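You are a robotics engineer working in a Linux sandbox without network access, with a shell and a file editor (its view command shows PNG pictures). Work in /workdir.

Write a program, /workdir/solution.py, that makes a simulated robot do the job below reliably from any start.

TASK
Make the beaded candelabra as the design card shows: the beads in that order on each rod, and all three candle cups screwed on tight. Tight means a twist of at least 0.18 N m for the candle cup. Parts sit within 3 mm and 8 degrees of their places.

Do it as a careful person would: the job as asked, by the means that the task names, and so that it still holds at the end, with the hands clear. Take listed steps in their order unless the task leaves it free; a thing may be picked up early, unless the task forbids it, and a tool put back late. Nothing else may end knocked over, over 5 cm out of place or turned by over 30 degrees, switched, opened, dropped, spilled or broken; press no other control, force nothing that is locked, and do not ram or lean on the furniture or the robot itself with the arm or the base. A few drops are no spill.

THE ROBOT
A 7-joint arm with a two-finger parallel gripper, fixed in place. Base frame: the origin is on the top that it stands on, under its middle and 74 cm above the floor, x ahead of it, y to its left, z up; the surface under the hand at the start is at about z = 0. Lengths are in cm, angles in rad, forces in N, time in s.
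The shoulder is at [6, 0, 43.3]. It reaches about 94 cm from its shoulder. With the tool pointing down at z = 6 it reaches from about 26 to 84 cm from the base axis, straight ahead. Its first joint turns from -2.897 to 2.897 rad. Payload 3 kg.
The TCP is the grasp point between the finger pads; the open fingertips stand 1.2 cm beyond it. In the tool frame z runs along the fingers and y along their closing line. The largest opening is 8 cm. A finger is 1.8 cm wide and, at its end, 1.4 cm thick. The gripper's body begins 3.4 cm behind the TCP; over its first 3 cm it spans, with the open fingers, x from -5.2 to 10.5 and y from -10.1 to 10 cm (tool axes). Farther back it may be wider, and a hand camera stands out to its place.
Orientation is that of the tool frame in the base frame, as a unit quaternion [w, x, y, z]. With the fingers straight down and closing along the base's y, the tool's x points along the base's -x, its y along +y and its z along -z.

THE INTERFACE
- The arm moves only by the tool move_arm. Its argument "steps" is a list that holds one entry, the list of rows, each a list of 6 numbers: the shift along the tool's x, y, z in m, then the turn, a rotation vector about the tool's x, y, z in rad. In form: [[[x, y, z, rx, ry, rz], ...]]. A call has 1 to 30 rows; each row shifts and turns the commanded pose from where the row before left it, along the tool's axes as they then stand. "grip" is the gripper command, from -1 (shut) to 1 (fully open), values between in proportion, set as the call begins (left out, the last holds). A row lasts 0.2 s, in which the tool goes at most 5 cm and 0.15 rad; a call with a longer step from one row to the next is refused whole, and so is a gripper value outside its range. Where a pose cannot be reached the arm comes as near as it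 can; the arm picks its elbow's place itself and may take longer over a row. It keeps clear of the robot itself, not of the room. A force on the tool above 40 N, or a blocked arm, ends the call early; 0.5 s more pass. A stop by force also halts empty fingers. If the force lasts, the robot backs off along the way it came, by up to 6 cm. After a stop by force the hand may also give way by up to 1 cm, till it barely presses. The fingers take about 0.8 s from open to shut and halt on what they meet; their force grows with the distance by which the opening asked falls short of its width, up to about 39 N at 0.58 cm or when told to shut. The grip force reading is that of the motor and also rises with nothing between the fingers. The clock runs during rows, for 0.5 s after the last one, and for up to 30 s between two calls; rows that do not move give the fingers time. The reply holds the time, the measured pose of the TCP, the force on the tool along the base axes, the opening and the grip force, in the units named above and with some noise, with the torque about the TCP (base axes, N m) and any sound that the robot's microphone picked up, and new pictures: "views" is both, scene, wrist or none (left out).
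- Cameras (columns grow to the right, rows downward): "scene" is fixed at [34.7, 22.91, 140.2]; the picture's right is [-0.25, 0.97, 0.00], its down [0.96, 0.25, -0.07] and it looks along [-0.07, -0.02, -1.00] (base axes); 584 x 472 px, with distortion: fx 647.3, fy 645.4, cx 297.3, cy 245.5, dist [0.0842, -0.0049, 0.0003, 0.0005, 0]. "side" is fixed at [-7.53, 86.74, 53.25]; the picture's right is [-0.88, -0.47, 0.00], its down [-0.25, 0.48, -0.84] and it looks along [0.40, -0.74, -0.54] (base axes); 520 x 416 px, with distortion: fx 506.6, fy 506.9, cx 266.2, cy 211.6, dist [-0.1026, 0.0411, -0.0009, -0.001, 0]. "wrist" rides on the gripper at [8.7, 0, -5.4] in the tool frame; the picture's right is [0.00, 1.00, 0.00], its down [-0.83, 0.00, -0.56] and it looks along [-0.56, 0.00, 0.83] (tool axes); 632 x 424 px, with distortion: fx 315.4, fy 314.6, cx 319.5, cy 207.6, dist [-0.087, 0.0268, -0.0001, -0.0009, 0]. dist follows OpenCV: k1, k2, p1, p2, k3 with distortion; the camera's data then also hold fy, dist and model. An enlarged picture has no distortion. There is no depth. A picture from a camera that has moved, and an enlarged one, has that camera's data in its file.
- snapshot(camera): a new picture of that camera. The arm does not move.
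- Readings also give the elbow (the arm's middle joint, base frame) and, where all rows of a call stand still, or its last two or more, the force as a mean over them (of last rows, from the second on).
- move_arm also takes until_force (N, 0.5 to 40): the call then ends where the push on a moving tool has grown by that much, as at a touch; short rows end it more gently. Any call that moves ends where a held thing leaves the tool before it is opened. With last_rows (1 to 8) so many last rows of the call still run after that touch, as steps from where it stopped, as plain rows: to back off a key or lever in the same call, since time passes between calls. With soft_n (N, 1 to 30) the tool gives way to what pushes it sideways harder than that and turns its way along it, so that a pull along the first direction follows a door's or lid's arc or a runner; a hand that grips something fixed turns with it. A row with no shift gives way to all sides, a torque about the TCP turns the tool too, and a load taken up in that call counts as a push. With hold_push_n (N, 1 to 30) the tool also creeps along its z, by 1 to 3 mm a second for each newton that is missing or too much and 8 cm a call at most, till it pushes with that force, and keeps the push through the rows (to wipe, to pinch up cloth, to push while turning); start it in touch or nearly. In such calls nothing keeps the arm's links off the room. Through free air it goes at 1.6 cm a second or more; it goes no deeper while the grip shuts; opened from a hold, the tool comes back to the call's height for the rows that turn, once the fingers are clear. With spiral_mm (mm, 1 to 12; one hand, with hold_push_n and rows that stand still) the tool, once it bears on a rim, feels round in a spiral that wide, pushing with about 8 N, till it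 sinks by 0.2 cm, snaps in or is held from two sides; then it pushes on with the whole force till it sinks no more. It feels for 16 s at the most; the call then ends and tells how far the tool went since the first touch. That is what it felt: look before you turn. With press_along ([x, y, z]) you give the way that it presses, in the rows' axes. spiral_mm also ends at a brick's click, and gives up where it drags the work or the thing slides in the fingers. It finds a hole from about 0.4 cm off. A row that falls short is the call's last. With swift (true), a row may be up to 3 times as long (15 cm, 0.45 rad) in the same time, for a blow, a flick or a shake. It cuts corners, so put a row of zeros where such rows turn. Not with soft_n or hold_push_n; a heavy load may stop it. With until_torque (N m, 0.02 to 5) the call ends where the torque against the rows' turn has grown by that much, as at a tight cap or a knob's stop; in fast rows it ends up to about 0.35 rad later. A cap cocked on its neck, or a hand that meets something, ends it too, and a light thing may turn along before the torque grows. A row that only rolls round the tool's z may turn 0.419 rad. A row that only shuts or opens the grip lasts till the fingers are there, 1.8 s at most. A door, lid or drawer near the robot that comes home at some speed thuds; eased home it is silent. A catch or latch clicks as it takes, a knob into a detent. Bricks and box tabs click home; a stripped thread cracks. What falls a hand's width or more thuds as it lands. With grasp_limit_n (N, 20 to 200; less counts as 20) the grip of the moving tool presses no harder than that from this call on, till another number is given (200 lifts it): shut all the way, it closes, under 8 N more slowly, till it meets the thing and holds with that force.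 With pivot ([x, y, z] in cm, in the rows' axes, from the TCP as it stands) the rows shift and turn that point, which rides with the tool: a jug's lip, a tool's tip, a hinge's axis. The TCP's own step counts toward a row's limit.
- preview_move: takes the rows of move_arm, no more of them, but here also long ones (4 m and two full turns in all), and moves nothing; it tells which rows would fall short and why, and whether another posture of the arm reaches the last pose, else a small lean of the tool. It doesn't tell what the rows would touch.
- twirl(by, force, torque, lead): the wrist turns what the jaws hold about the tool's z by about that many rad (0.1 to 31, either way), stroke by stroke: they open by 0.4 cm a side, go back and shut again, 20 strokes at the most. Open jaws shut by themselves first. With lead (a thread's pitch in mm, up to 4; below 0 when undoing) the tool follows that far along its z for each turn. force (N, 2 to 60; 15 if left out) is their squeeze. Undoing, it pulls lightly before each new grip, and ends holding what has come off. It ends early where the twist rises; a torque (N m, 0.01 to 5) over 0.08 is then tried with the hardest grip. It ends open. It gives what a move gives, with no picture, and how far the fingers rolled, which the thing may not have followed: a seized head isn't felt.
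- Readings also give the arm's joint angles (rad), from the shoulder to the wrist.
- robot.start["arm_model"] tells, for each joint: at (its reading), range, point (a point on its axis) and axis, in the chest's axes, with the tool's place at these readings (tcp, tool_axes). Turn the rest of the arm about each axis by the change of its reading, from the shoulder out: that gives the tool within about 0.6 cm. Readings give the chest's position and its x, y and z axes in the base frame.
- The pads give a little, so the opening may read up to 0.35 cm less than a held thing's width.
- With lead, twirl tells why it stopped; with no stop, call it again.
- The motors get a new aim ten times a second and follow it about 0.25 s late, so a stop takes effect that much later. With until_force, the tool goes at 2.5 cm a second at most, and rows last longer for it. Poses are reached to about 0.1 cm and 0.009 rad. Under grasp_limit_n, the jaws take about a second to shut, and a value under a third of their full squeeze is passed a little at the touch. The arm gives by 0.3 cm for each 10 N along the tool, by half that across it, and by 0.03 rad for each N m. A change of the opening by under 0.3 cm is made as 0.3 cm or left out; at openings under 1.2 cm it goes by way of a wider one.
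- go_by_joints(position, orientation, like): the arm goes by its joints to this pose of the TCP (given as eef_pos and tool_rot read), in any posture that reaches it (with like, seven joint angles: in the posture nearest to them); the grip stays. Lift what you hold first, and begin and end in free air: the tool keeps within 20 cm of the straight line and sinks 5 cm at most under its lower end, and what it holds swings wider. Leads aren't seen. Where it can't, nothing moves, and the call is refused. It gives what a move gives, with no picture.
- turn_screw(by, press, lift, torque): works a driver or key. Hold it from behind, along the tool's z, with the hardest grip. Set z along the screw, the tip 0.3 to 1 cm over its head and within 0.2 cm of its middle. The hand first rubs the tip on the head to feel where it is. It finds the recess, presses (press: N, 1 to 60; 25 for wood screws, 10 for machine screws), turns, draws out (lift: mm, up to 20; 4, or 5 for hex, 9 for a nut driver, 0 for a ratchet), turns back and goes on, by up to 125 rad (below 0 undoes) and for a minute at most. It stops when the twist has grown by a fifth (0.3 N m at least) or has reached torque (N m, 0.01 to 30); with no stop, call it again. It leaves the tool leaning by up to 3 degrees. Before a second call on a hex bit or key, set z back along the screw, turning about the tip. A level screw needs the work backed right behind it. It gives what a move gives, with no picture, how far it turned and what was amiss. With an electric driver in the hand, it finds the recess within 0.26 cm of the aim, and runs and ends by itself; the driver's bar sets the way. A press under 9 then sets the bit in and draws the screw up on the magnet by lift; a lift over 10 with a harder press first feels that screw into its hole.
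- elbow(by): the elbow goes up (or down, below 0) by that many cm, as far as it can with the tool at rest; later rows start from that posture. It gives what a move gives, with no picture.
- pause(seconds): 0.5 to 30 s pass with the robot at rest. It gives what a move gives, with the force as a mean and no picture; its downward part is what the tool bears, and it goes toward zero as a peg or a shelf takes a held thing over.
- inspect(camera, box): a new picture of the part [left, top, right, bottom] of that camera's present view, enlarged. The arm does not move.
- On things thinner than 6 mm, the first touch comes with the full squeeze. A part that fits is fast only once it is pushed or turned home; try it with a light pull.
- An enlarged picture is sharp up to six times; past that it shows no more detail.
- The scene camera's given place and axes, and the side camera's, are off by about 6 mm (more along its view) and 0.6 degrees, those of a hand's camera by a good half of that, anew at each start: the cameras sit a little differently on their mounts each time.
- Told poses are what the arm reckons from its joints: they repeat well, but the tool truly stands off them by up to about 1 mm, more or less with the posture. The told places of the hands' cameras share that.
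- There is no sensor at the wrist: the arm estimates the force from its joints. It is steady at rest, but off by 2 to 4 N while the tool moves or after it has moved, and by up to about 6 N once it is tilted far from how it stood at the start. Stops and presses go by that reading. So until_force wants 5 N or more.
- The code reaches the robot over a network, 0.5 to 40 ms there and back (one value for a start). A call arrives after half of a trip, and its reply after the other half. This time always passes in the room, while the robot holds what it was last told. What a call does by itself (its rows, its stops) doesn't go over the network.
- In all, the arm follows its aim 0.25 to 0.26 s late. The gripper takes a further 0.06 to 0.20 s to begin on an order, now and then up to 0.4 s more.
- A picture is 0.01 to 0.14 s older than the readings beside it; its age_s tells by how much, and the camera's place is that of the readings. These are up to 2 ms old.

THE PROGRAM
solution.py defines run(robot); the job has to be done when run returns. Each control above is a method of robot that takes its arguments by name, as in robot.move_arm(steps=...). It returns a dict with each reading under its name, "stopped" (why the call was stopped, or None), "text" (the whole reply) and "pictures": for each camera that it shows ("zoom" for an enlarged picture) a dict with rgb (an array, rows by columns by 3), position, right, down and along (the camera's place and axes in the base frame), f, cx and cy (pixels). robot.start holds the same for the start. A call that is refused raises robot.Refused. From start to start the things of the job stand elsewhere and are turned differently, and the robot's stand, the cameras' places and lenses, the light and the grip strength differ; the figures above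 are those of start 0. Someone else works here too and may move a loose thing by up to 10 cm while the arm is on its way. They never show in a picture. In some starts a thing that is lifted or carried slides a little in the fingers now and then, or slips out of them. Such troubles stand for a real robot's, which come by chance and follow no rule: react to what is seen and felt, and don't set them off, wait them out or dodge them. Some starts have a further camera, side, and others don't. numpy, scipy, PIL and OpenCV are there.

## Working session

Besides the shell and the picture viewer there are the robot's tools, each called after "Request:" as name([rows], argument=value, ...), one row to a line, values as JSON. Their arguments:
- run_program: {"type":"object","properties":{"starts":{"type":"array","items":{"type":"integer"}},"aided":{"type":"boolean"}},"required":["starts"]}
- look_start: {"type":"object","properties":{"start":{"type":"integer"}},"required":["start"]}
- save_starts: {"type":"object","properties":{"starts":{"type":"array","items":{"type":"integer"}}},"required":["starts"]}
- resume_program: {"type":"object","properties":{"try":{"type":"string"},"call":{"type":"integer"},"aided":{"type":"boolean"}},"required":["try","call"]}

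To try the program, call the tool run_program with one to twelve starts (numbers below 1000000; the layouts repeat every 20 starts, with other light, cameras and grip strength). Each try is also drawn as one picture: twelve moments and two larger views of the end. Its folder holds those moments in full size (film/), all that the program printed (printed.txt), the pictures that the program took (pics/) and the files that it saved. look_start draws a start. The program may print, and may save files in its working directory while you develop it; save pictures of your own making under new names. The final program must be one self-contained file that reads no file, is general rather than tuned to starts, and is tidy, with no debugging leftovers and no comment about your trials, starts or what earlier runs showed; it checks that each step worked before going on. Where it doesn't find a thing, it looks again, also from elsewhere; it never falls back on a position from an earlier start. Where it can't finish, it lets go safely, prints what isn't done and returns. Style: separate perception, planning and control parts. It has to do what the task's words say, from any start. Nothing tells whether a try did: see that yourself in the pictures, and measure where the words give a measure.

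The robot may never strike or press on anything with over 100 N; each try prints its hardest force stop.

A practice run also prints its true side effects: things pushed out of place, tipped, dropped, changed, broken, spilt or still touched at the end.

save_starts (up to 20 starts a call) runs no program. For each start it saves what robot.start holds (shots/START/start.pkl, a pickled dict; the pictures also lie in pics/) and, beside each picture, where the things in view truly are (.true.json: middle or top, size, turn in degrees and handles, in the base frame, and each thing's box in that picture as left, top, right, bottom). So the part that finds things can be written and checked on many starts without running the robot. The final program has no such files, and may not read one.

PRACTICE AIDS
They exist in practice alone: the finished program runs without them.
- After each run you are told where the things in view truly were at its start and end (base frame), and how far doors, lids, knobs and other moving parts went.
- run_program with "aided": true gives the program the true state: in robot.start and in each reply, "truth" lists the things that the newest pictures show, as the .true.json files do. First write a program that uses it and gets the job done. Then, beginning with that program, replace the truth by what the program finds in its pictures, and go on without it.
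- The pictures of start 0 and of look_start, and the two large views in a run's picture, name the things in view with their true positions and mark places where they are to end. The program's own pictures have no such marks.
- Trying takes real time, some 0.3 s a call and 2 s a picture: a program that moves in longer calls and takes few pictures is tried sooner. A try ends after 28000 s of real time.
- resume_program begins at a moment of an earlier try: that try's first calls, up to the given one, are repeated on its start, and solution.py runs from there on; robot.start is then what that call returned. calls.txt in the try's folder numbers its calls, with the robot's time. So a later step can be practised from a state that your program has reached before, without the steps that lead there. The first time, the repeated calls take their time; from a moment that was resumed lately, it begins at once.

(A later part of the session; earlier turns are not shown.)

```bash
    positions = np.tile(rod.top_part.centre + grip.height * UP, (len(axes), 1))
    costs = 30 * (1 + axes[:, 2, 2]) + sweep_costs(world, positions, axes)
    return best_plan(world, positions, axes, costs, grip.opening, rod, now, refused)


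''')
sub('50_plans','''def plan_set_down(world, hold, near, now, refused=()):''','''def plan_set_down(world, hold, near, now, refused):''')
sub('50_plans','''    leans = DOWN @ turn(np.outer(np.radians(np.arange(-30, 56, 2.5)), TOOL_Y))
    frames = np.concatenate([(turn(np.outer(np.radians(np.arange(0, 360, 15)), UP))[:, None] @ leans).reshape(-1, 3, 3),
                             upright_frames(hold, 15)])
''','''    frames = np.concatenate([all_round(leaning(np.radians(np.arange(-30, 56, 2.5))), 15), upright_frames(hold, 15)])
''')
between('50_plans','def plan_transit','def survey_poses','''def joint_path(stops, step):
    """Joint angles from the first stop through the others, with no joint turning more than a step between two."""
    return np.concatenate([np.linspace(a, b, int(np.abs(b - a).max() / step) + 2)[1:] for a, b in zip(stops, stops[1:])])


def plan_transit(world, start, now, goal, joints):
    """The poses above start and goal between which the joints can turn freely, and the angles on the way."""
    best = None
    for rise, unfold in ((0, 0), (0, 0.25), (3, 0), (3, 0.45), (6, 0), (6, 0.25), (10, 0), (14, 0), (18, 0)):
        ends = start.raised_to(world.transit_height + rise), goal.raised_to(world.transit_height + rise)
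        first, last = nearest_posture(ends[0], now), nearest_posture(ends[1], joints)
        if first is None or last is None:
            continue
        stops = [(first + last) / 2 - unfold * np.eye(7)[3]] * bool(unfold) + [last]
        path = joint_path([first, *stops], 0.1)
        positions, axes = forward_kinematics(path)[:2]
        over_base = world.base.outside(positions[:, :2]) < 18
        room = min(path_clearance(world, positions, axes), world.link_room(path).min() + 1.5,
                   shoulder_room(path).min() + 0.5,
                   np.min(positions[over_base, 2] - world.transit_height + 3.5, initial=9))
        if best is None or room > best[0] + 0.3:
            best = room, *ends, stops
        if room > 2.4:
            break
    return best[1:] if best else (start.raised_to(world.transit_height), goal, [joints])


''')
# ---- arm
sub('60_arm','''    def swing(self, goal, joints):
        """Goes to a pose by turning the joints evenly, in short hops. Tells whether it got there."""
        path = np.linspace(self.joints, joints, int(np.abs(joints - self.joints).max() / 0.8) + 2)[1:]
''','''    def swing(self, goal, stops):
        """Goes to a pose by turning the joints evenly from stop to stop. Tells whether it got there."""
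        path = joint_path([self.joints, *stops], 0.8)
''')
sub('60_arm','''    def screw(self, angle, speed, **options):
        """Rolls along the thread, by `speed` rad a row. Returns how far it got."""
        start = self.aim
        goal = start.turned(angle * TOOL_Z).moved(-angle * THREAD_PITCH / (2 * np.pi) * UP)
        self.move(goal, angle=speed, until_force=STRAIN_N, **options)
''','''    def screw(self, angle, **options):
        """Turns along the thread. Returns how far it got."""
        start = self.aim
        goal = start.spun(angle).moved(-angle * THREAD_PITCH / (2 * np.pi) * UP)
        self.move(goal, angle=FAST_TURN, until_force=STRAIN_N, **options)
''')
sub('60_arm','self.screw(angle, 0.1)','self.screw(angle)')
sub('60_arm','"""Rolls a short step','"""Turns a short step')
sub('60_arm','"""Rolls in short steps','"""Turns in short steps')
sub('60_arm','STILL = [0.0] * 6\n','STILL = [0.0] * 6\nFAST_TURN = 0.145       # rad a row\n')
sub('50_plans','how far the hand rolls either way','how far the hand turns either way')
EOF
python3 tmp/e4.py && cat > src/70_job.py <<'EOF'
ALL_AXES = spread_directions(500)
SURE_SPOT, SURE_PART, SURE_STACKED, SURE_ROD = 0.45, 0.8, 1.0, 0.2      # least scores at which a thing counts as seen
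PROBES = 0.13 * np.array([[0, 0, 0], [1, 0, 0], [-1, 0, 0], [0, 1, 0], [0, -1, 0]])     # where to feel for a hole
SEAT_TORQUE, LEAST_TORQUE, AIMED_TORQUE = 0.2, 0.3, 0.36        # in N m; 0.18 counts as tight
FULL_TURN = 2 * np.pi * CUP_TRAVEL / THREAD_PITCH
MOST_SETBACKS, MOST_STROKES = 16, 45


class Job:
    def __init__(self, robot):
        self.arm = Arm(robot)
        self.camera = Camera(self.arm)
        self.world = self.hold = self.plan = None
        self.rods = [Rod(name, design, np.array([0, 0, tip]))
                     for name, design, tip in zip(("first outer", "middle", "second outer"), DESIGN, ROD_TIPS)]
        self.trouble = []       # places where a part was not found or not got
        self.refused = []       # plans that have failed; without joint angles where the pose itself was at fault
        self.unchecked = None   # a rod that may have got a part which has not been seen on it

    # ---------------------------------------------------------------- the order of work

    def work(self):
        """Beads first, then cups; the outer rods before the middle one, which is taller."""
        rods = [self.rods[i] for i in (0, 2, 1)]
        for _ in range(MOST_SETBACKS):
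            try:
                self.let_go()
                self.survey()
                if self.unchecked:
                    self.count_top_part(self.unchecked)
                    self.unchecked = None
                for rod in rods:
                    while rod.beads < len(rod.design):
                        self.add_part(rod)
                for rod in rods:
                    if not rod.has_cup:
                        self.add_part(rod)
                    if not rod.tight:
                        self.tighten(rod)
                return
            except (Setback, ValueError) as setback:
                print("Setback:", setback)
                self.give_up_plan()

    def left_to_do(self):
        for rod in self.rods:
            if rod.beads < len(rod.design):
                yield f"the {rod.name} rod lacks the beads {', '.join(rod.design[rod.beads:])}"
            if not rod.tight:
                yield f"the cup of the {rod.name} rod is not {'tight' if rod.has_cup else 'on'}"

    def let_go(self):
        """Puts down what is held and lifts the empty hand clear."""
        for _ in range(3):
            if self.arm.holding and self.hold:
                try:
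                    self.set_down()
                except (Setback, ValueError) as setback:
                    print("Setback:", setback)
                    self.give_up_plan()
        if self.arm.shut:
            self.arm.open(self.arm.reading["finger_gap"] + 1)
        self.hold = None
        self.arm.move(self.arm.aim.raised_to(ROD_TIPS[1] + 7))
        self.leave_shoulder()
        self.arm.move(self.arm.aim.raised_to(30))

    # ---------------------------------------------------------------- getting about

    def check_hold(self):
        if self.hold and not self.arm.holding:
            kind, self.hold = self.hold.kind, None
            raise Setback(f"the {kind} part has left the fingers")

    def go(self, pose):
        """A straight move through free air, which feels its way where it is low."""
        low = min(pose.position[2], self.arm.aim.position[2]) < self.world.transit_height - 0.5
        arrived = self.arm.move(pose, 2.0, **({"until_force": BUMP_N} if low else {}))
        self.check_hold()
        if not arrived:
            raise Setback("the hand was stopped on its way: " + self.arm.reading["stopped"])

    def lift(self, height=0.0):
        """Goes straight up to the height of transit, feeling its way at first."""
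        self.go(self.arm.aim.moved(2.5 * UP))
        self.arm.move(self.arm.aim.raised_to(max(height, self.world.transit_height)))
        self.check_hold()

    def leave_shoulder(self):
        """Moves a lifted hand outward if the wrist is so near the shoulder that the joints may not turn freely."""
        if shoulder_room(self.arm.joints[None])[0] < 1.5:
            outward = unit((self.arm.aim.position - SHOULDER) * [1, 1, 0])
            self.arm.move(self.arm.aim.moved(3 * outward), until_force=BUMP_N)

    def come_to(self, plan, pose):
        """Brings the hand to a pose from which a plan's pose is in reach. Tells whether it could."""
        arm = self.arm
        if np.linalg.norm((pose.position - arm.aim.position)[:2]) < 10 and turn_between(pose.axes, arm.aim.axes) < 0.45:
            share = np.linspace(0, 1, 8)[1:, None]
            spin = Rotation.from_matrix(arm.aim.axes.T @ pose.axes).as_rotvec()
            room = path_clearance(self.world, arm.aim.position + share * (pose.position - arm.aim.position),
                                  arm.aim.axes @ turn(share * spin))
            if room > 0.3 and arm.can_reach(pose, plan.pose):
                self.go(pose)
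                return True
        first, last, stops = plan_transit(self.world, arm.aim, arm.joints, pose, plan.joints)
        arm.move(first)
        self.leave_shoulder()
        self.check_hold()
        arrived = arm.swing(last, stops)
        self.check_hold()
        if not arrived or not arm.can_reach(pose, plan.pose):
            return False
        self.go(pose)
        return True

    def approach(self, planner, station):
        """Plans and goes to the plan's station; plans anew where the arm cannot follow. Returns the pose planned."""
        for _ in range(8):
            self.plan = planner(self.arm.joints, self.refused)
            if self.plan is None:
                break
            if self.come_to(self.plan, station(self.plan.pose)):
                return self.plan.pose
            self.refused.append(self.plan)
        return None

    def give_up_plan(self):
        """Makes the planner shun the pose that it chose last."""
        if self.plan:
            self.refused.append(Plan(self.plan.pose))

    def look_at(self, point, radius, kind):
        """An enlarged picture from where the hand is or, if the place is out of its view, from above."""
        if self.camera.box(point, radius) is None:
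            self.approach(partial(plan_look, self.world, point), lambda pose: pose)
        return self.camera.zoom(point, radius, kind)

    # ---------------------------------------------------------------- finding things

    def survey(self):
        """Looks over the whole table and makes a new model of it."""
        self.arm.open(8)
        pictures = []
        for pose in survey_poses():
            joints = inverse_kinematics(pose)
            if self.arm.swing(pose, [joints[np.argmin(np.abs(joints[:, [2, 4]]).sum(1))]]):
                pictures.append(self.camera.picture())
        if len(pictures) < 10:
            raise Setback("the arm could not look over the table")
        self.world = self.interpret(pictures)

    def interpret(self, pictures):
        camera = self.camera
        camera.palette = Palette([p["rgb"] for p in pictures])
        camera.mount, points = calibrate(pictures, camera.palette)
        survey = Survey([View(p, camera.mount) for p in pictures], camera.palette)
        felts = find_slabs(survey, FELT_SIZE, MAT_TOP, 2)
        base, = find_slabs(survey, BASE_SIZE, BASE_TOP, 1, felts)
        if self.world and base.along @ self.world.base.along < 0:
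            base.yaw += np.pi
        for rod, place in zip(self.rods, ROD_PLACES):
            rod.tip[:2] = base.centre + place * base.along
        card = find_card(points)
        parts = self.likely_parts(find_parts(survey, base, felts, card))
        mats = [replace(felt, size=MAT_SIZE) for felt in felts]
        return World(base, mats, card, map_clutter(survey, [base, *felts], parts, card), parts, self.rods)

    def troubles_at(self, part):
        return sum(np.linalg.norm((part.centre - place)[:2]) < 1.5 for place in self.trouble)

    def likely_parts(self, spots):
        """The clear spots, and as many doubtful ones as it takes to make up the numbers."""
        wanted = [kind for rod in self.rods for kind in rod.design[rod.beads:] + ("cup",) * (not rod.has_cup)]
        parts = []
        for spot in spots:
            lacking = sum(p.kind == spot.kind for p in parts) < wanted.count(spot.kind)
            if spot.score > SURE_SPOT or lacking and not self.troubles_at(spot):
                parts.append(spot)
        return parts

    def examine(self, part, evidence):
        """Takes one more close picture of a part and finds its pose on the last two."""
        span = 0.4 if evidence else 0.9
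        evidence.append(self.look_at(part.centre, SHAPES[part.kind].widest + span + 0.5, part.kind))
        fit = fit_part(part.kind, evidence[-2:], part.centre, ALL_AXES[:None if part.kind == "cup" else 250], span)
        if fit.score < SURE_PART:
            raise Setback(f"the {part.kind} part is not where it was")
        part.centre, part.axis = fit.centre, fit.axis if part.kind == "cup" else fit.axis * np.sign(fit.axis[2])
        upright = angle_between(part.axis, UP) < 0.12
        if upright:
            part.axis = UP
        (low, high), seen = self.world.resting_heights(part), part.centre[2]
        if seen < high + 0.35:
            height = (low if seen < (low + high) / 2 else high) if upright else np.clip(seen, low, high)
            part.centre = triangulate(fit.sightings, height)

    def examine_hold(self):
        """Finds how the held part sits now."""
        hold, pose = self.hold, self.arm.pose
        centre, axis = pose.to_base(hold.centre), pose.axes @ hold.axis
        evidence = [self.camera.zoom(centre, SHAPES[hold.kind].widest + 0.9, hold.kind)]
        self.check_hold()
        fit = fit_part(hold.kind, evidence, centre, ALL_AXES[angle_between(ALL_AXES, axis) < 1.6], 0.6, axis)
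        if fit.score < SURE_PART:
            raise Setback(f"the {hold.kind} part cannot be made out between the fingers")
        self.hold = Hold.of(hold.kind, self.arm.pose, fit.centre_near(centre), fit.axis)

    def find_tip(self, rod, axes):
        """A rod's tip as sighted from two sides, or None if it does not stand out from there."""
        sightings = []
        for view, span in zip(ROD_VIEWS, (0.7, 0.35)):
            if sightings:
                self.go(Pose(rod.tip - axes @ view, axes))
            sighting, score = fit_rod(self.camera.zoom(rod.tip - 0.6 * UP, span + 1.1), rod, span)
            if score < SURE_ROD:
                return None
            sightings.append(sighting)
            tip = triangulate(sightings, rod.tip[2], 1.0)
            rod.tip[:2] = tip[:2]
        return tip

    # ---------------------------------------------------------------- taking and leaving

    def fetch(self, rod):
        """Ends holding the rod's next part so that it can go on the rod."""
        kind = rod.top_part.kind
        parts = [p for p in self.world.parts if p.kind == kind]
        if not parts:
            raise Setback(f"no {kind} part is to be seen")
        part = min(parts, key=lambda p: 30 * self.troubles_at(p) + self.world.base.outside(p.centre[:2]))
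        onward = onward_costs(self.world, rod, self.arm.joints, self.refused)
        for last_chance in (False, False, False, False, True):
            try:
                self.pick(part, onward)
            except Setback:
                self.trouble.append(part.centre)
                raise
            self.examine_hold()
            if self.hold.threadable:
                plan = plan_threading(self.world, rod, self.hold, self.arm.joints, self.refused)
                if plan and (last_chance or plan.cost < onward.min() + 6):
                    return
            part = self.set_down()
        raise Setback(f"the {kind} part cannot be held so that it goes on the {rod.name} rod")

    def study(self, part, onward):
        """Looks at a part from high and from low, and ends just above the grasp that it returns."""
        world, evidence = self.world, []

        def first_plan(now, refused):
            return plan_grasp(world, part, onward, now, refused) or plan_look(world, part.centre, now, refused)

        def next_plan(now, refused):
            return plan_grasp(world, part, onward, now, refused, self.arm.aim)

        self.approach(first_plan, lambda pose: pose.drawn_back_to(world.transit_height))
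        self.examine(part, evidence)
        for _ in range(4):
            if not self.approach(next_plan, lambda pose: pose.moved(4.5 * UP)):
                break
            self.examine(part, evidence)
            plan = next_plan(self.arm.joints, self.refused)
            if plan and turn_between(plan.pose.axes, self.arm.aim.axes) < 0.2:
                return plan.pose
        raise Setback(f"there is no way to grip the {part.kind} part")

    def pick(self, part, onward):
        arm = self.arm
        for _ in range(3):
            arm.open(grasp_opening(part.kind))
            grasp = self.study(part, onward)
            closing = grasp.axes[:, 1]
            way = unit(UP - closing * closing[2])
            if not arm.creep(grasp, way, (3.2, 1.1, 0.0)):
                arm.move(arm.aim.moved(0.1 * way))
            hold = Hold.of(part.kind, arm.pose, part.centre, part.axis)
            if np.linalg.norm(arm.pose.position - grasp.position) < 0.5 and hold.centre[2] < FINGER_REACH - 0.12:
                arm.close()
                hold.centre[1] = 0
                arm.move(arm.aim.moved(1.5 * way), 0.5)
                if arm.holding:
                    self.hold = hold
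                    self.world.parts.remove(part)
                    self.lift()
                    return
                arm.open(grasp_opening(part.kind))
            self.give_up_plan()
            arm.move(arm.aim.moved(4 * way))
        raise Setback(f"the fingers do not get hold of the {part.kind} part")

    def set_down(self):
        """Puts the held part on a free spot and returns it as a loose part."""
        arm, hold = self.arm, self.hold
        place = self.approach(partial(plan_set_down, self.world, hold, arm.aim.position),
                              lambda pose: pose.moved(3 * UP))
        if place is None:
            raise Setback(f"there is no way to put the {hold.kind} part down")
        arm.creep(place, UP, (1.1, 0.0))
        self.check_hold()
        centre = arm.pose.to_base(hold.centre)
        part = Part(hold.kind, np.append(centre[:2], self.world.floor(centre) + SHAPES[hold.kind].below))
        self.release(hold.kind)
        self.world.parts.append(part)
        return part

    def release(self, kind, height=0.0):
        self.arm.open(grasp_opening(kind) + 0.3)
        self.hold = None
        self.lift(height)

    # ---------------------------------------------------------------- at the rods

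    def line_up(self, rod):
        """Measures the rod and the held part. Returns the pose with the hole on the tip, and the depth to go."""
        for _ in range(4):
            end = self.approach(partial(plan_threading, self.world, rod, self.hold),
                                lambda pose: Pose(rod.tip - pose.axes @ ROD_VIEWS[0], pose.axes))
            if end is None:
                raise Setback(f"there is no way to reach the {rod.name} rod")
            depth, tip = rod.tip[2] - end.to_base(self.hold.mouth)[2], self.find_tip(rod, end.axes)
            if tip is None:
                self.give_up_plan()
                continue
            self.examine_hold()
            if not self.hold.threadable:
                raise Setback(f"the {self.hold.kind} part has turned in the fingers")
            if angle_between(end.axes @ self.hold.axis, UP) < 0.12:
                axes = turn_onto(end.axes @ self.hold.axis, UP) @ end.axes
                return Pose(tip - axes @ self.hold.mouth, axes), depth
        raise Setback(f"the {self.hold.kind} part cannot be lined up with the {rod.name} rod")

    def put_on_rod(self, rod):
        """Lowers the held part till the rod is so deep in its hole that it stays on."""
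        arm, enough = self.arm, 0.3 if self.hold.kind == "cup" else 0.5
        for _ in range(3):
            onto, depth = self.line_up(rod)
            for probe in PROBES @ onto.axes.T * [1, 1, 0]:
                self.go(onto.moved(probe + 2.5 * UP))
                arm.creep(onto.moved(probe), UP, (1.5, 0.5, -depth))
                self.check_hold()
                if onto.position[2] - arm.pose.position[2] > enough:
                    return
            self.go(arm.aim.moved(4 * UP))
            self.give_up_plan()
        raise Setback(f"the {self.hold.kind} part does not go on the {rod.name} rod")

    def see_top_part(self, rod):
        """The rod's next bead, or its cup, if it is seen upright in its place."""
        part = rod.top_part
        fit = fit_part(part.kind, [self.look_at(part.centre, SHAPES[part.kind].widest + 0.8, part.kind)],
                       part.centre, UP[None], 0.5)
        if fit.score > SURE_STACKED and abs(fit.centre[2] - part.centre[2]) < 0.7:
            return Part(part.kind, triangulate(fit.sightings, part.centre[2]), fit.score, fit.axis)
        return None

    def count_top_part(self, rod):
        part = self.see_top_part(rod)
        if part and part.kind == "cup":
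            rod.has_cup = True
        elif part:
            rod.beads += 1
        return bool(part)

    def add_part(self, rod):
        """Threads the rod's next bead or, after the last, starts its cup on the thread."""
        kind = rod.top_part.kind
        self.fetch(rod)
        self.unchecked = rod
        self.put_on_rod(rod)
        if kind == "cup":
            self.hold, self.unchecked, rod.has_cup = None, None, True
            rod.turned += self.arm.screw(HALF_STROKE)
        self.release(kind, rod.tip[2] + 6)
        if kind != "cup" and not self.count_top_part(rod):
            raise Setback(f"the {kind} bead is not to be seen on the {rod.name} rod")
        self.unchecked = None
        self.refused = [plan for plan in self.refused if plan.joints is not None][-6:]

    # ---------------------------------------------------------------- screwing the cups on

    def reach_cup(self, rod):
        """Lowers the open fingers round the rod's cup. Returns the grip and the pose about which they turn."""
        arm = self.arm
        for grip in [BY_RIM] * 3 * bool(rod.seated) + [BY_SOCKET] * 5:      # the rim gives more leverage
            arm.open(grip.opening + 0.3)
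            pose = self.approach(partial(plan_turning, self.world, rod, grip), lambda pose: pose.moved(4.5 * UP))
            if pose is None:
                continue
            cup = self.see_top_part(rod)
            if cup is None:
                rod.has_cup, rod.seated, self.unchecked = False, False, rod
                raise Setback(f"the cup is not to be seen on the {rod.name} rod")
            rod.tip[:2] = cup.centre[:2]
            middle = Pose(cup.centre + grip.height * UP, pose.axes)
            if arm.can_reach(middle, *self.stroke(middle)) and arm.creep(middle, UP, (3.0, 0.0)):
                return grip, arm.aim
            self.refused.append(self.plan)
            self.lift()
        raise Setback(f"there is no room to turn the {rod.name} cup")

    @staticmethod
    def stroke(middle):
        return middle.spun(-HALF_STROKE), middle.spun(HALF_STROKE)

    def turn_cup(self, rod, grip, middle):
        """One stroke: with a light grip till the cup meets the beads, then with the hardest."""
        arm, (first, last) = self.arm, self.stroke(middle)
        arm.move(first, angle=FAST_TURN, until_force=BUMP_N)
        idle = np.mean([arm.twist_after(0.03) for _ in range(5)]) if rod.seated else None
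        start, pull = arm.aim, -arm.pose.position
        arm.close(HARD_GRIP_N if rod.seated else LIGHT_GRIP_N)
        pull += arm.pose.position
        if not arm.holding:
            raise Setback(f"the {rod.name} cup is not between the fingers")
        if rod.seated:
            twist = arm.wring(turn_between(start.axes, last.axes), AIMED_TORQUE, idle)
            rod.stiff_strokes += twist > SEAT_TORQUE
            rod.tight = twist > LEAST_TORQUE or rod.stiff_strokes > 3       # a weak grip slips short of the aim
        else:
            arm.screw(turn_between(start.axes, last.axes), until_torque=SEAT_TORQUE)
        rod.turned += turn_between(start.axes, arm.aim.axes)
        rod.seated |= rod.turned > FULL_TURN - (4 if "torque" in (arm.reading["stopped"] or "") else 0)
        pull += arm.pose.position
        arm.open(grip.opening)
        middle.position[:2] += 0.6 * (pull - arm.pose.position)[:2]     # the cup draws the hand onto its axis

    def tighten(self, rod):
        arm, middle = self.arm, None
        for _ in range(MOST_STROKES):
            if middle is None:
                (grip, middle), posture, seated = self.reach_cup(rod), arm.joints, rod.seated
            self.turn_cup(rod, grip, middle)
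            drifted = np.abs(arm.joints - posture)[:6].max() > 0.8
            if rod.tight:
                self.lift(rod.tip[2] + 7)
                return
            if rod.seated != seated or drifted or not arm.can_reach(*self.stroke(middle)):
                self.go(arm.aim.moved(3.5 * UP))
                middle = None
        raise Setback(f"the {rod.name} cup does not get tight")


def run(robot):
    job = Job(robot)
    job.work()
    job.let_go()
    undone = list(job.left_to_do())
    print("Not done: " + "; ".join(undone) if undone else "The candelabra is complete.")
EOF
cat > tmp/e5.py <<'EOF'
import sys; sys.path.insert(0,'/workdir/dev')
from ed import *
sub('00_head','import lru_cache','import lru_cache, partial')
sub('50_plans','''how much harder it is to thread than at the best."""''','''the cost of threading it."""''')
sub('50_plans','''    costs = np.array([plan.cost if plan else 99.0 for plan in plans])
    return np.minimum(costs - costs.min(), 15)
''','''    return np.array([min(plan.cost, 25.0) if plan else 25.0 for plan in plans])
''')
sub('50_plans','np.interp(pitch, pitches, onward), detour)','np.interp(pitch, pitches, onward - onward.min()), detour)')
D='dev/debug.py'
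sub(D,'def _fit(r, kind, ev, guess, axes, span):','def _fit(r, kind, ev, guess, axes, span, likely=None):')
sub(D,"'sc %.2f/%.2f' % (r.score, r.rival)","'sc %.2f' % r.score")
sub(D,"'plan_look'): _plan(_n)","'plan_look', 'plan_turning'): _plan(_n)")
sub(D,"    def h(r, world, *a, **k):\n","    def h(r, world, *a, **k):\n        if DBG.get('quiet'): return\n")
sub(D,"lambda r, j, rod, m: say('stroke","lambda r, j, rod, g, m: say('stroke")
sub(D,"wrap(Job, 'fetch', before=lambda j, kind: say('==== fetch', kind))","wrap(Job, 'fetch', before=lambda j, rod: say('==== fetch', rod.top_part.kind, rod.name))\nwrap(G, 'onward_costs', lambda r, *a: (DBG.update(quiet=0), say('onward', r.round(1))), lambda *a: DBG.update(quiet=1))")
sub(D,"'strokes', 'stops so far'","'strokes', 'stops so far', 'hardest press'")
EOF
python3 tmp/e5.py && dev/build.sh final && python3 -m pyflakes solution.py 2>&1 | head; cat dev/worlds.py | head -30
```

```text
1838 solution.py
python3.13: No module named pyflakes
from S import *
from multiprocessing import Pool
def pics(s):
    if s in (0,2,4,6,8,13,15,17): return [v for v in L(f'../runs/004_start{s}/survey.pkl') if v['cam']=='wrist']
    return L('../runs/%s_start%d/d001_survey.pkl'%('009' if s==5 else '011',s))['pics']
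class R: start=L('../shots/4/start.pkl')
def make(s):
    j=Job(R); keep={}
    g=sys.modules["S"].__dict__; mc=g['map_clutter']
    def spy(sv,*a):
        keep['c']=mc(sv,*a); 
        acc=np.zeros(GRID.shape[:2]+(3,),np.float32); cnt=np.zeros(GRID.shape[:2],np.float32)+1e-6
        for v in sv.views:
            px,sh=sv.plane(v,0.8); w=sh*(v.origin[2]**2/(np.sum((GRID-v.origin[:2])**2,-1)+v.origin[2]**2))**12
            acc+=cv2.remap(v.rgb,px,None,cv2.INTER_LINEAR)*w[...,None]; cnt+=w
        keep['o']=(acc/cnt[...,None]).astype(np.uint8); return keep['c']
    g['map_clutter']=spy
    w=j.interpret(pics(s)); g['map_clutter']=mc
    pickle.dump(dict(base=w.base,mats=w.mats,card=w.card,clutter=keep['c'],parts=w.parts,rods=w.rods,ortho=keep['o'],mount=j.camera.mount),open(f'/workdir/tmp/w{s}.pkl','wb'))
if __name__=='__main__':
    cv2.setNumThreads(1)
    with Pool(os.cpu_count()) as p: p.map(make,[int(a) for a in sys.argv[1:]] or range(20))
```

```bash
cd /workdir && ls src dev && wc -l src/*.py && cat dev/build.sh && cat dev/S.py
```

```text
dev:
S.py
build.sh
cal.pkl
cal.py
col.py
debug.py
digest.py
ed.py
fchk.py
fchk2.py
geo.py
kin.py
lg.sh
lib0.py
lib1.py
m.py
mk.sh
mounts.pkl
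ortho.py
showfit.py
showw.py
sv.py
t1.py
t10.py
t11.py
t12.py
t2.py
t3.py
t4.py
t5.py
t6.py
t7.py
t8.py
t9.py
worlds.py

src:
00_head.py
10_facts.py
20_views.py
25_survey.py
30_fit.py
40_arm_model.py
45_world.py
50_plans.py
60_arm.py
70_job.py
   85 src/00_head.py
  121 src/10_facts.py
   82 src/20_views.py
  251 src/25_survey.py
  193 src/30_fit.py
   94 src/40_arm_model.py
  105 src/45_world.py
  292 src/50_plans.py
  166 src/60_arm.py
  449 src/70_job.py
 1838 total
#!/bin/bash
# build.sh [extra files...]: debug build; "final" gives the plain program
cd /workdir; cat src/*.py > solution.py
if [ "$1" != final ]; then cat dev/debug.py "$@" >> solution.py; fi
python3 -m py_compile solution.py && wc -l solution.py
import glob,pickle,time,sys,os
for _f in sorted(glob.glob('/workdir/src/*.py')): exec(compile(open(_f).read(),_f,'exec'))
np.set_printoptions(precision=3,suppress=True,linewidth=170)
def draw(e,con):
    im=e.view.rgb[:,:,::-1].copy(); p,n,w,_=con
    for (x,y),k in zip(p[0],np.atleast_2d(w)[0]):
        if k>0.002: cv2.circle(im,(int(x*16),int(y*16)),16,(0,0,255),-1,cv2.LINE_AA,4)
    return im
def mont(ims,nc,sc=1,out='/workdir/tmp/a.png'):
    ims=[cv2.resize(i,None,fx=sc,fy=sc,interpolation=cv2.INTER_AREA) for i in ims]
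    H=max(i.shape[0] for i in ims); W=max(i.shape[1] for i in ims); M=np.zeros(((len(ims)+nc-1)//nc*H,nc*W,3),np.uint8)
    for k,i in enumerate(ims): M[k//nc*H:k//nc*H+i.shape[0],k%nc*W:k%nc*W+i.shape[1]]=i if i.ndim==3 else i[...,None]
    cv2.imwrite(out,M)
def L(f): return pickle.load(open(f,'rb'))
```

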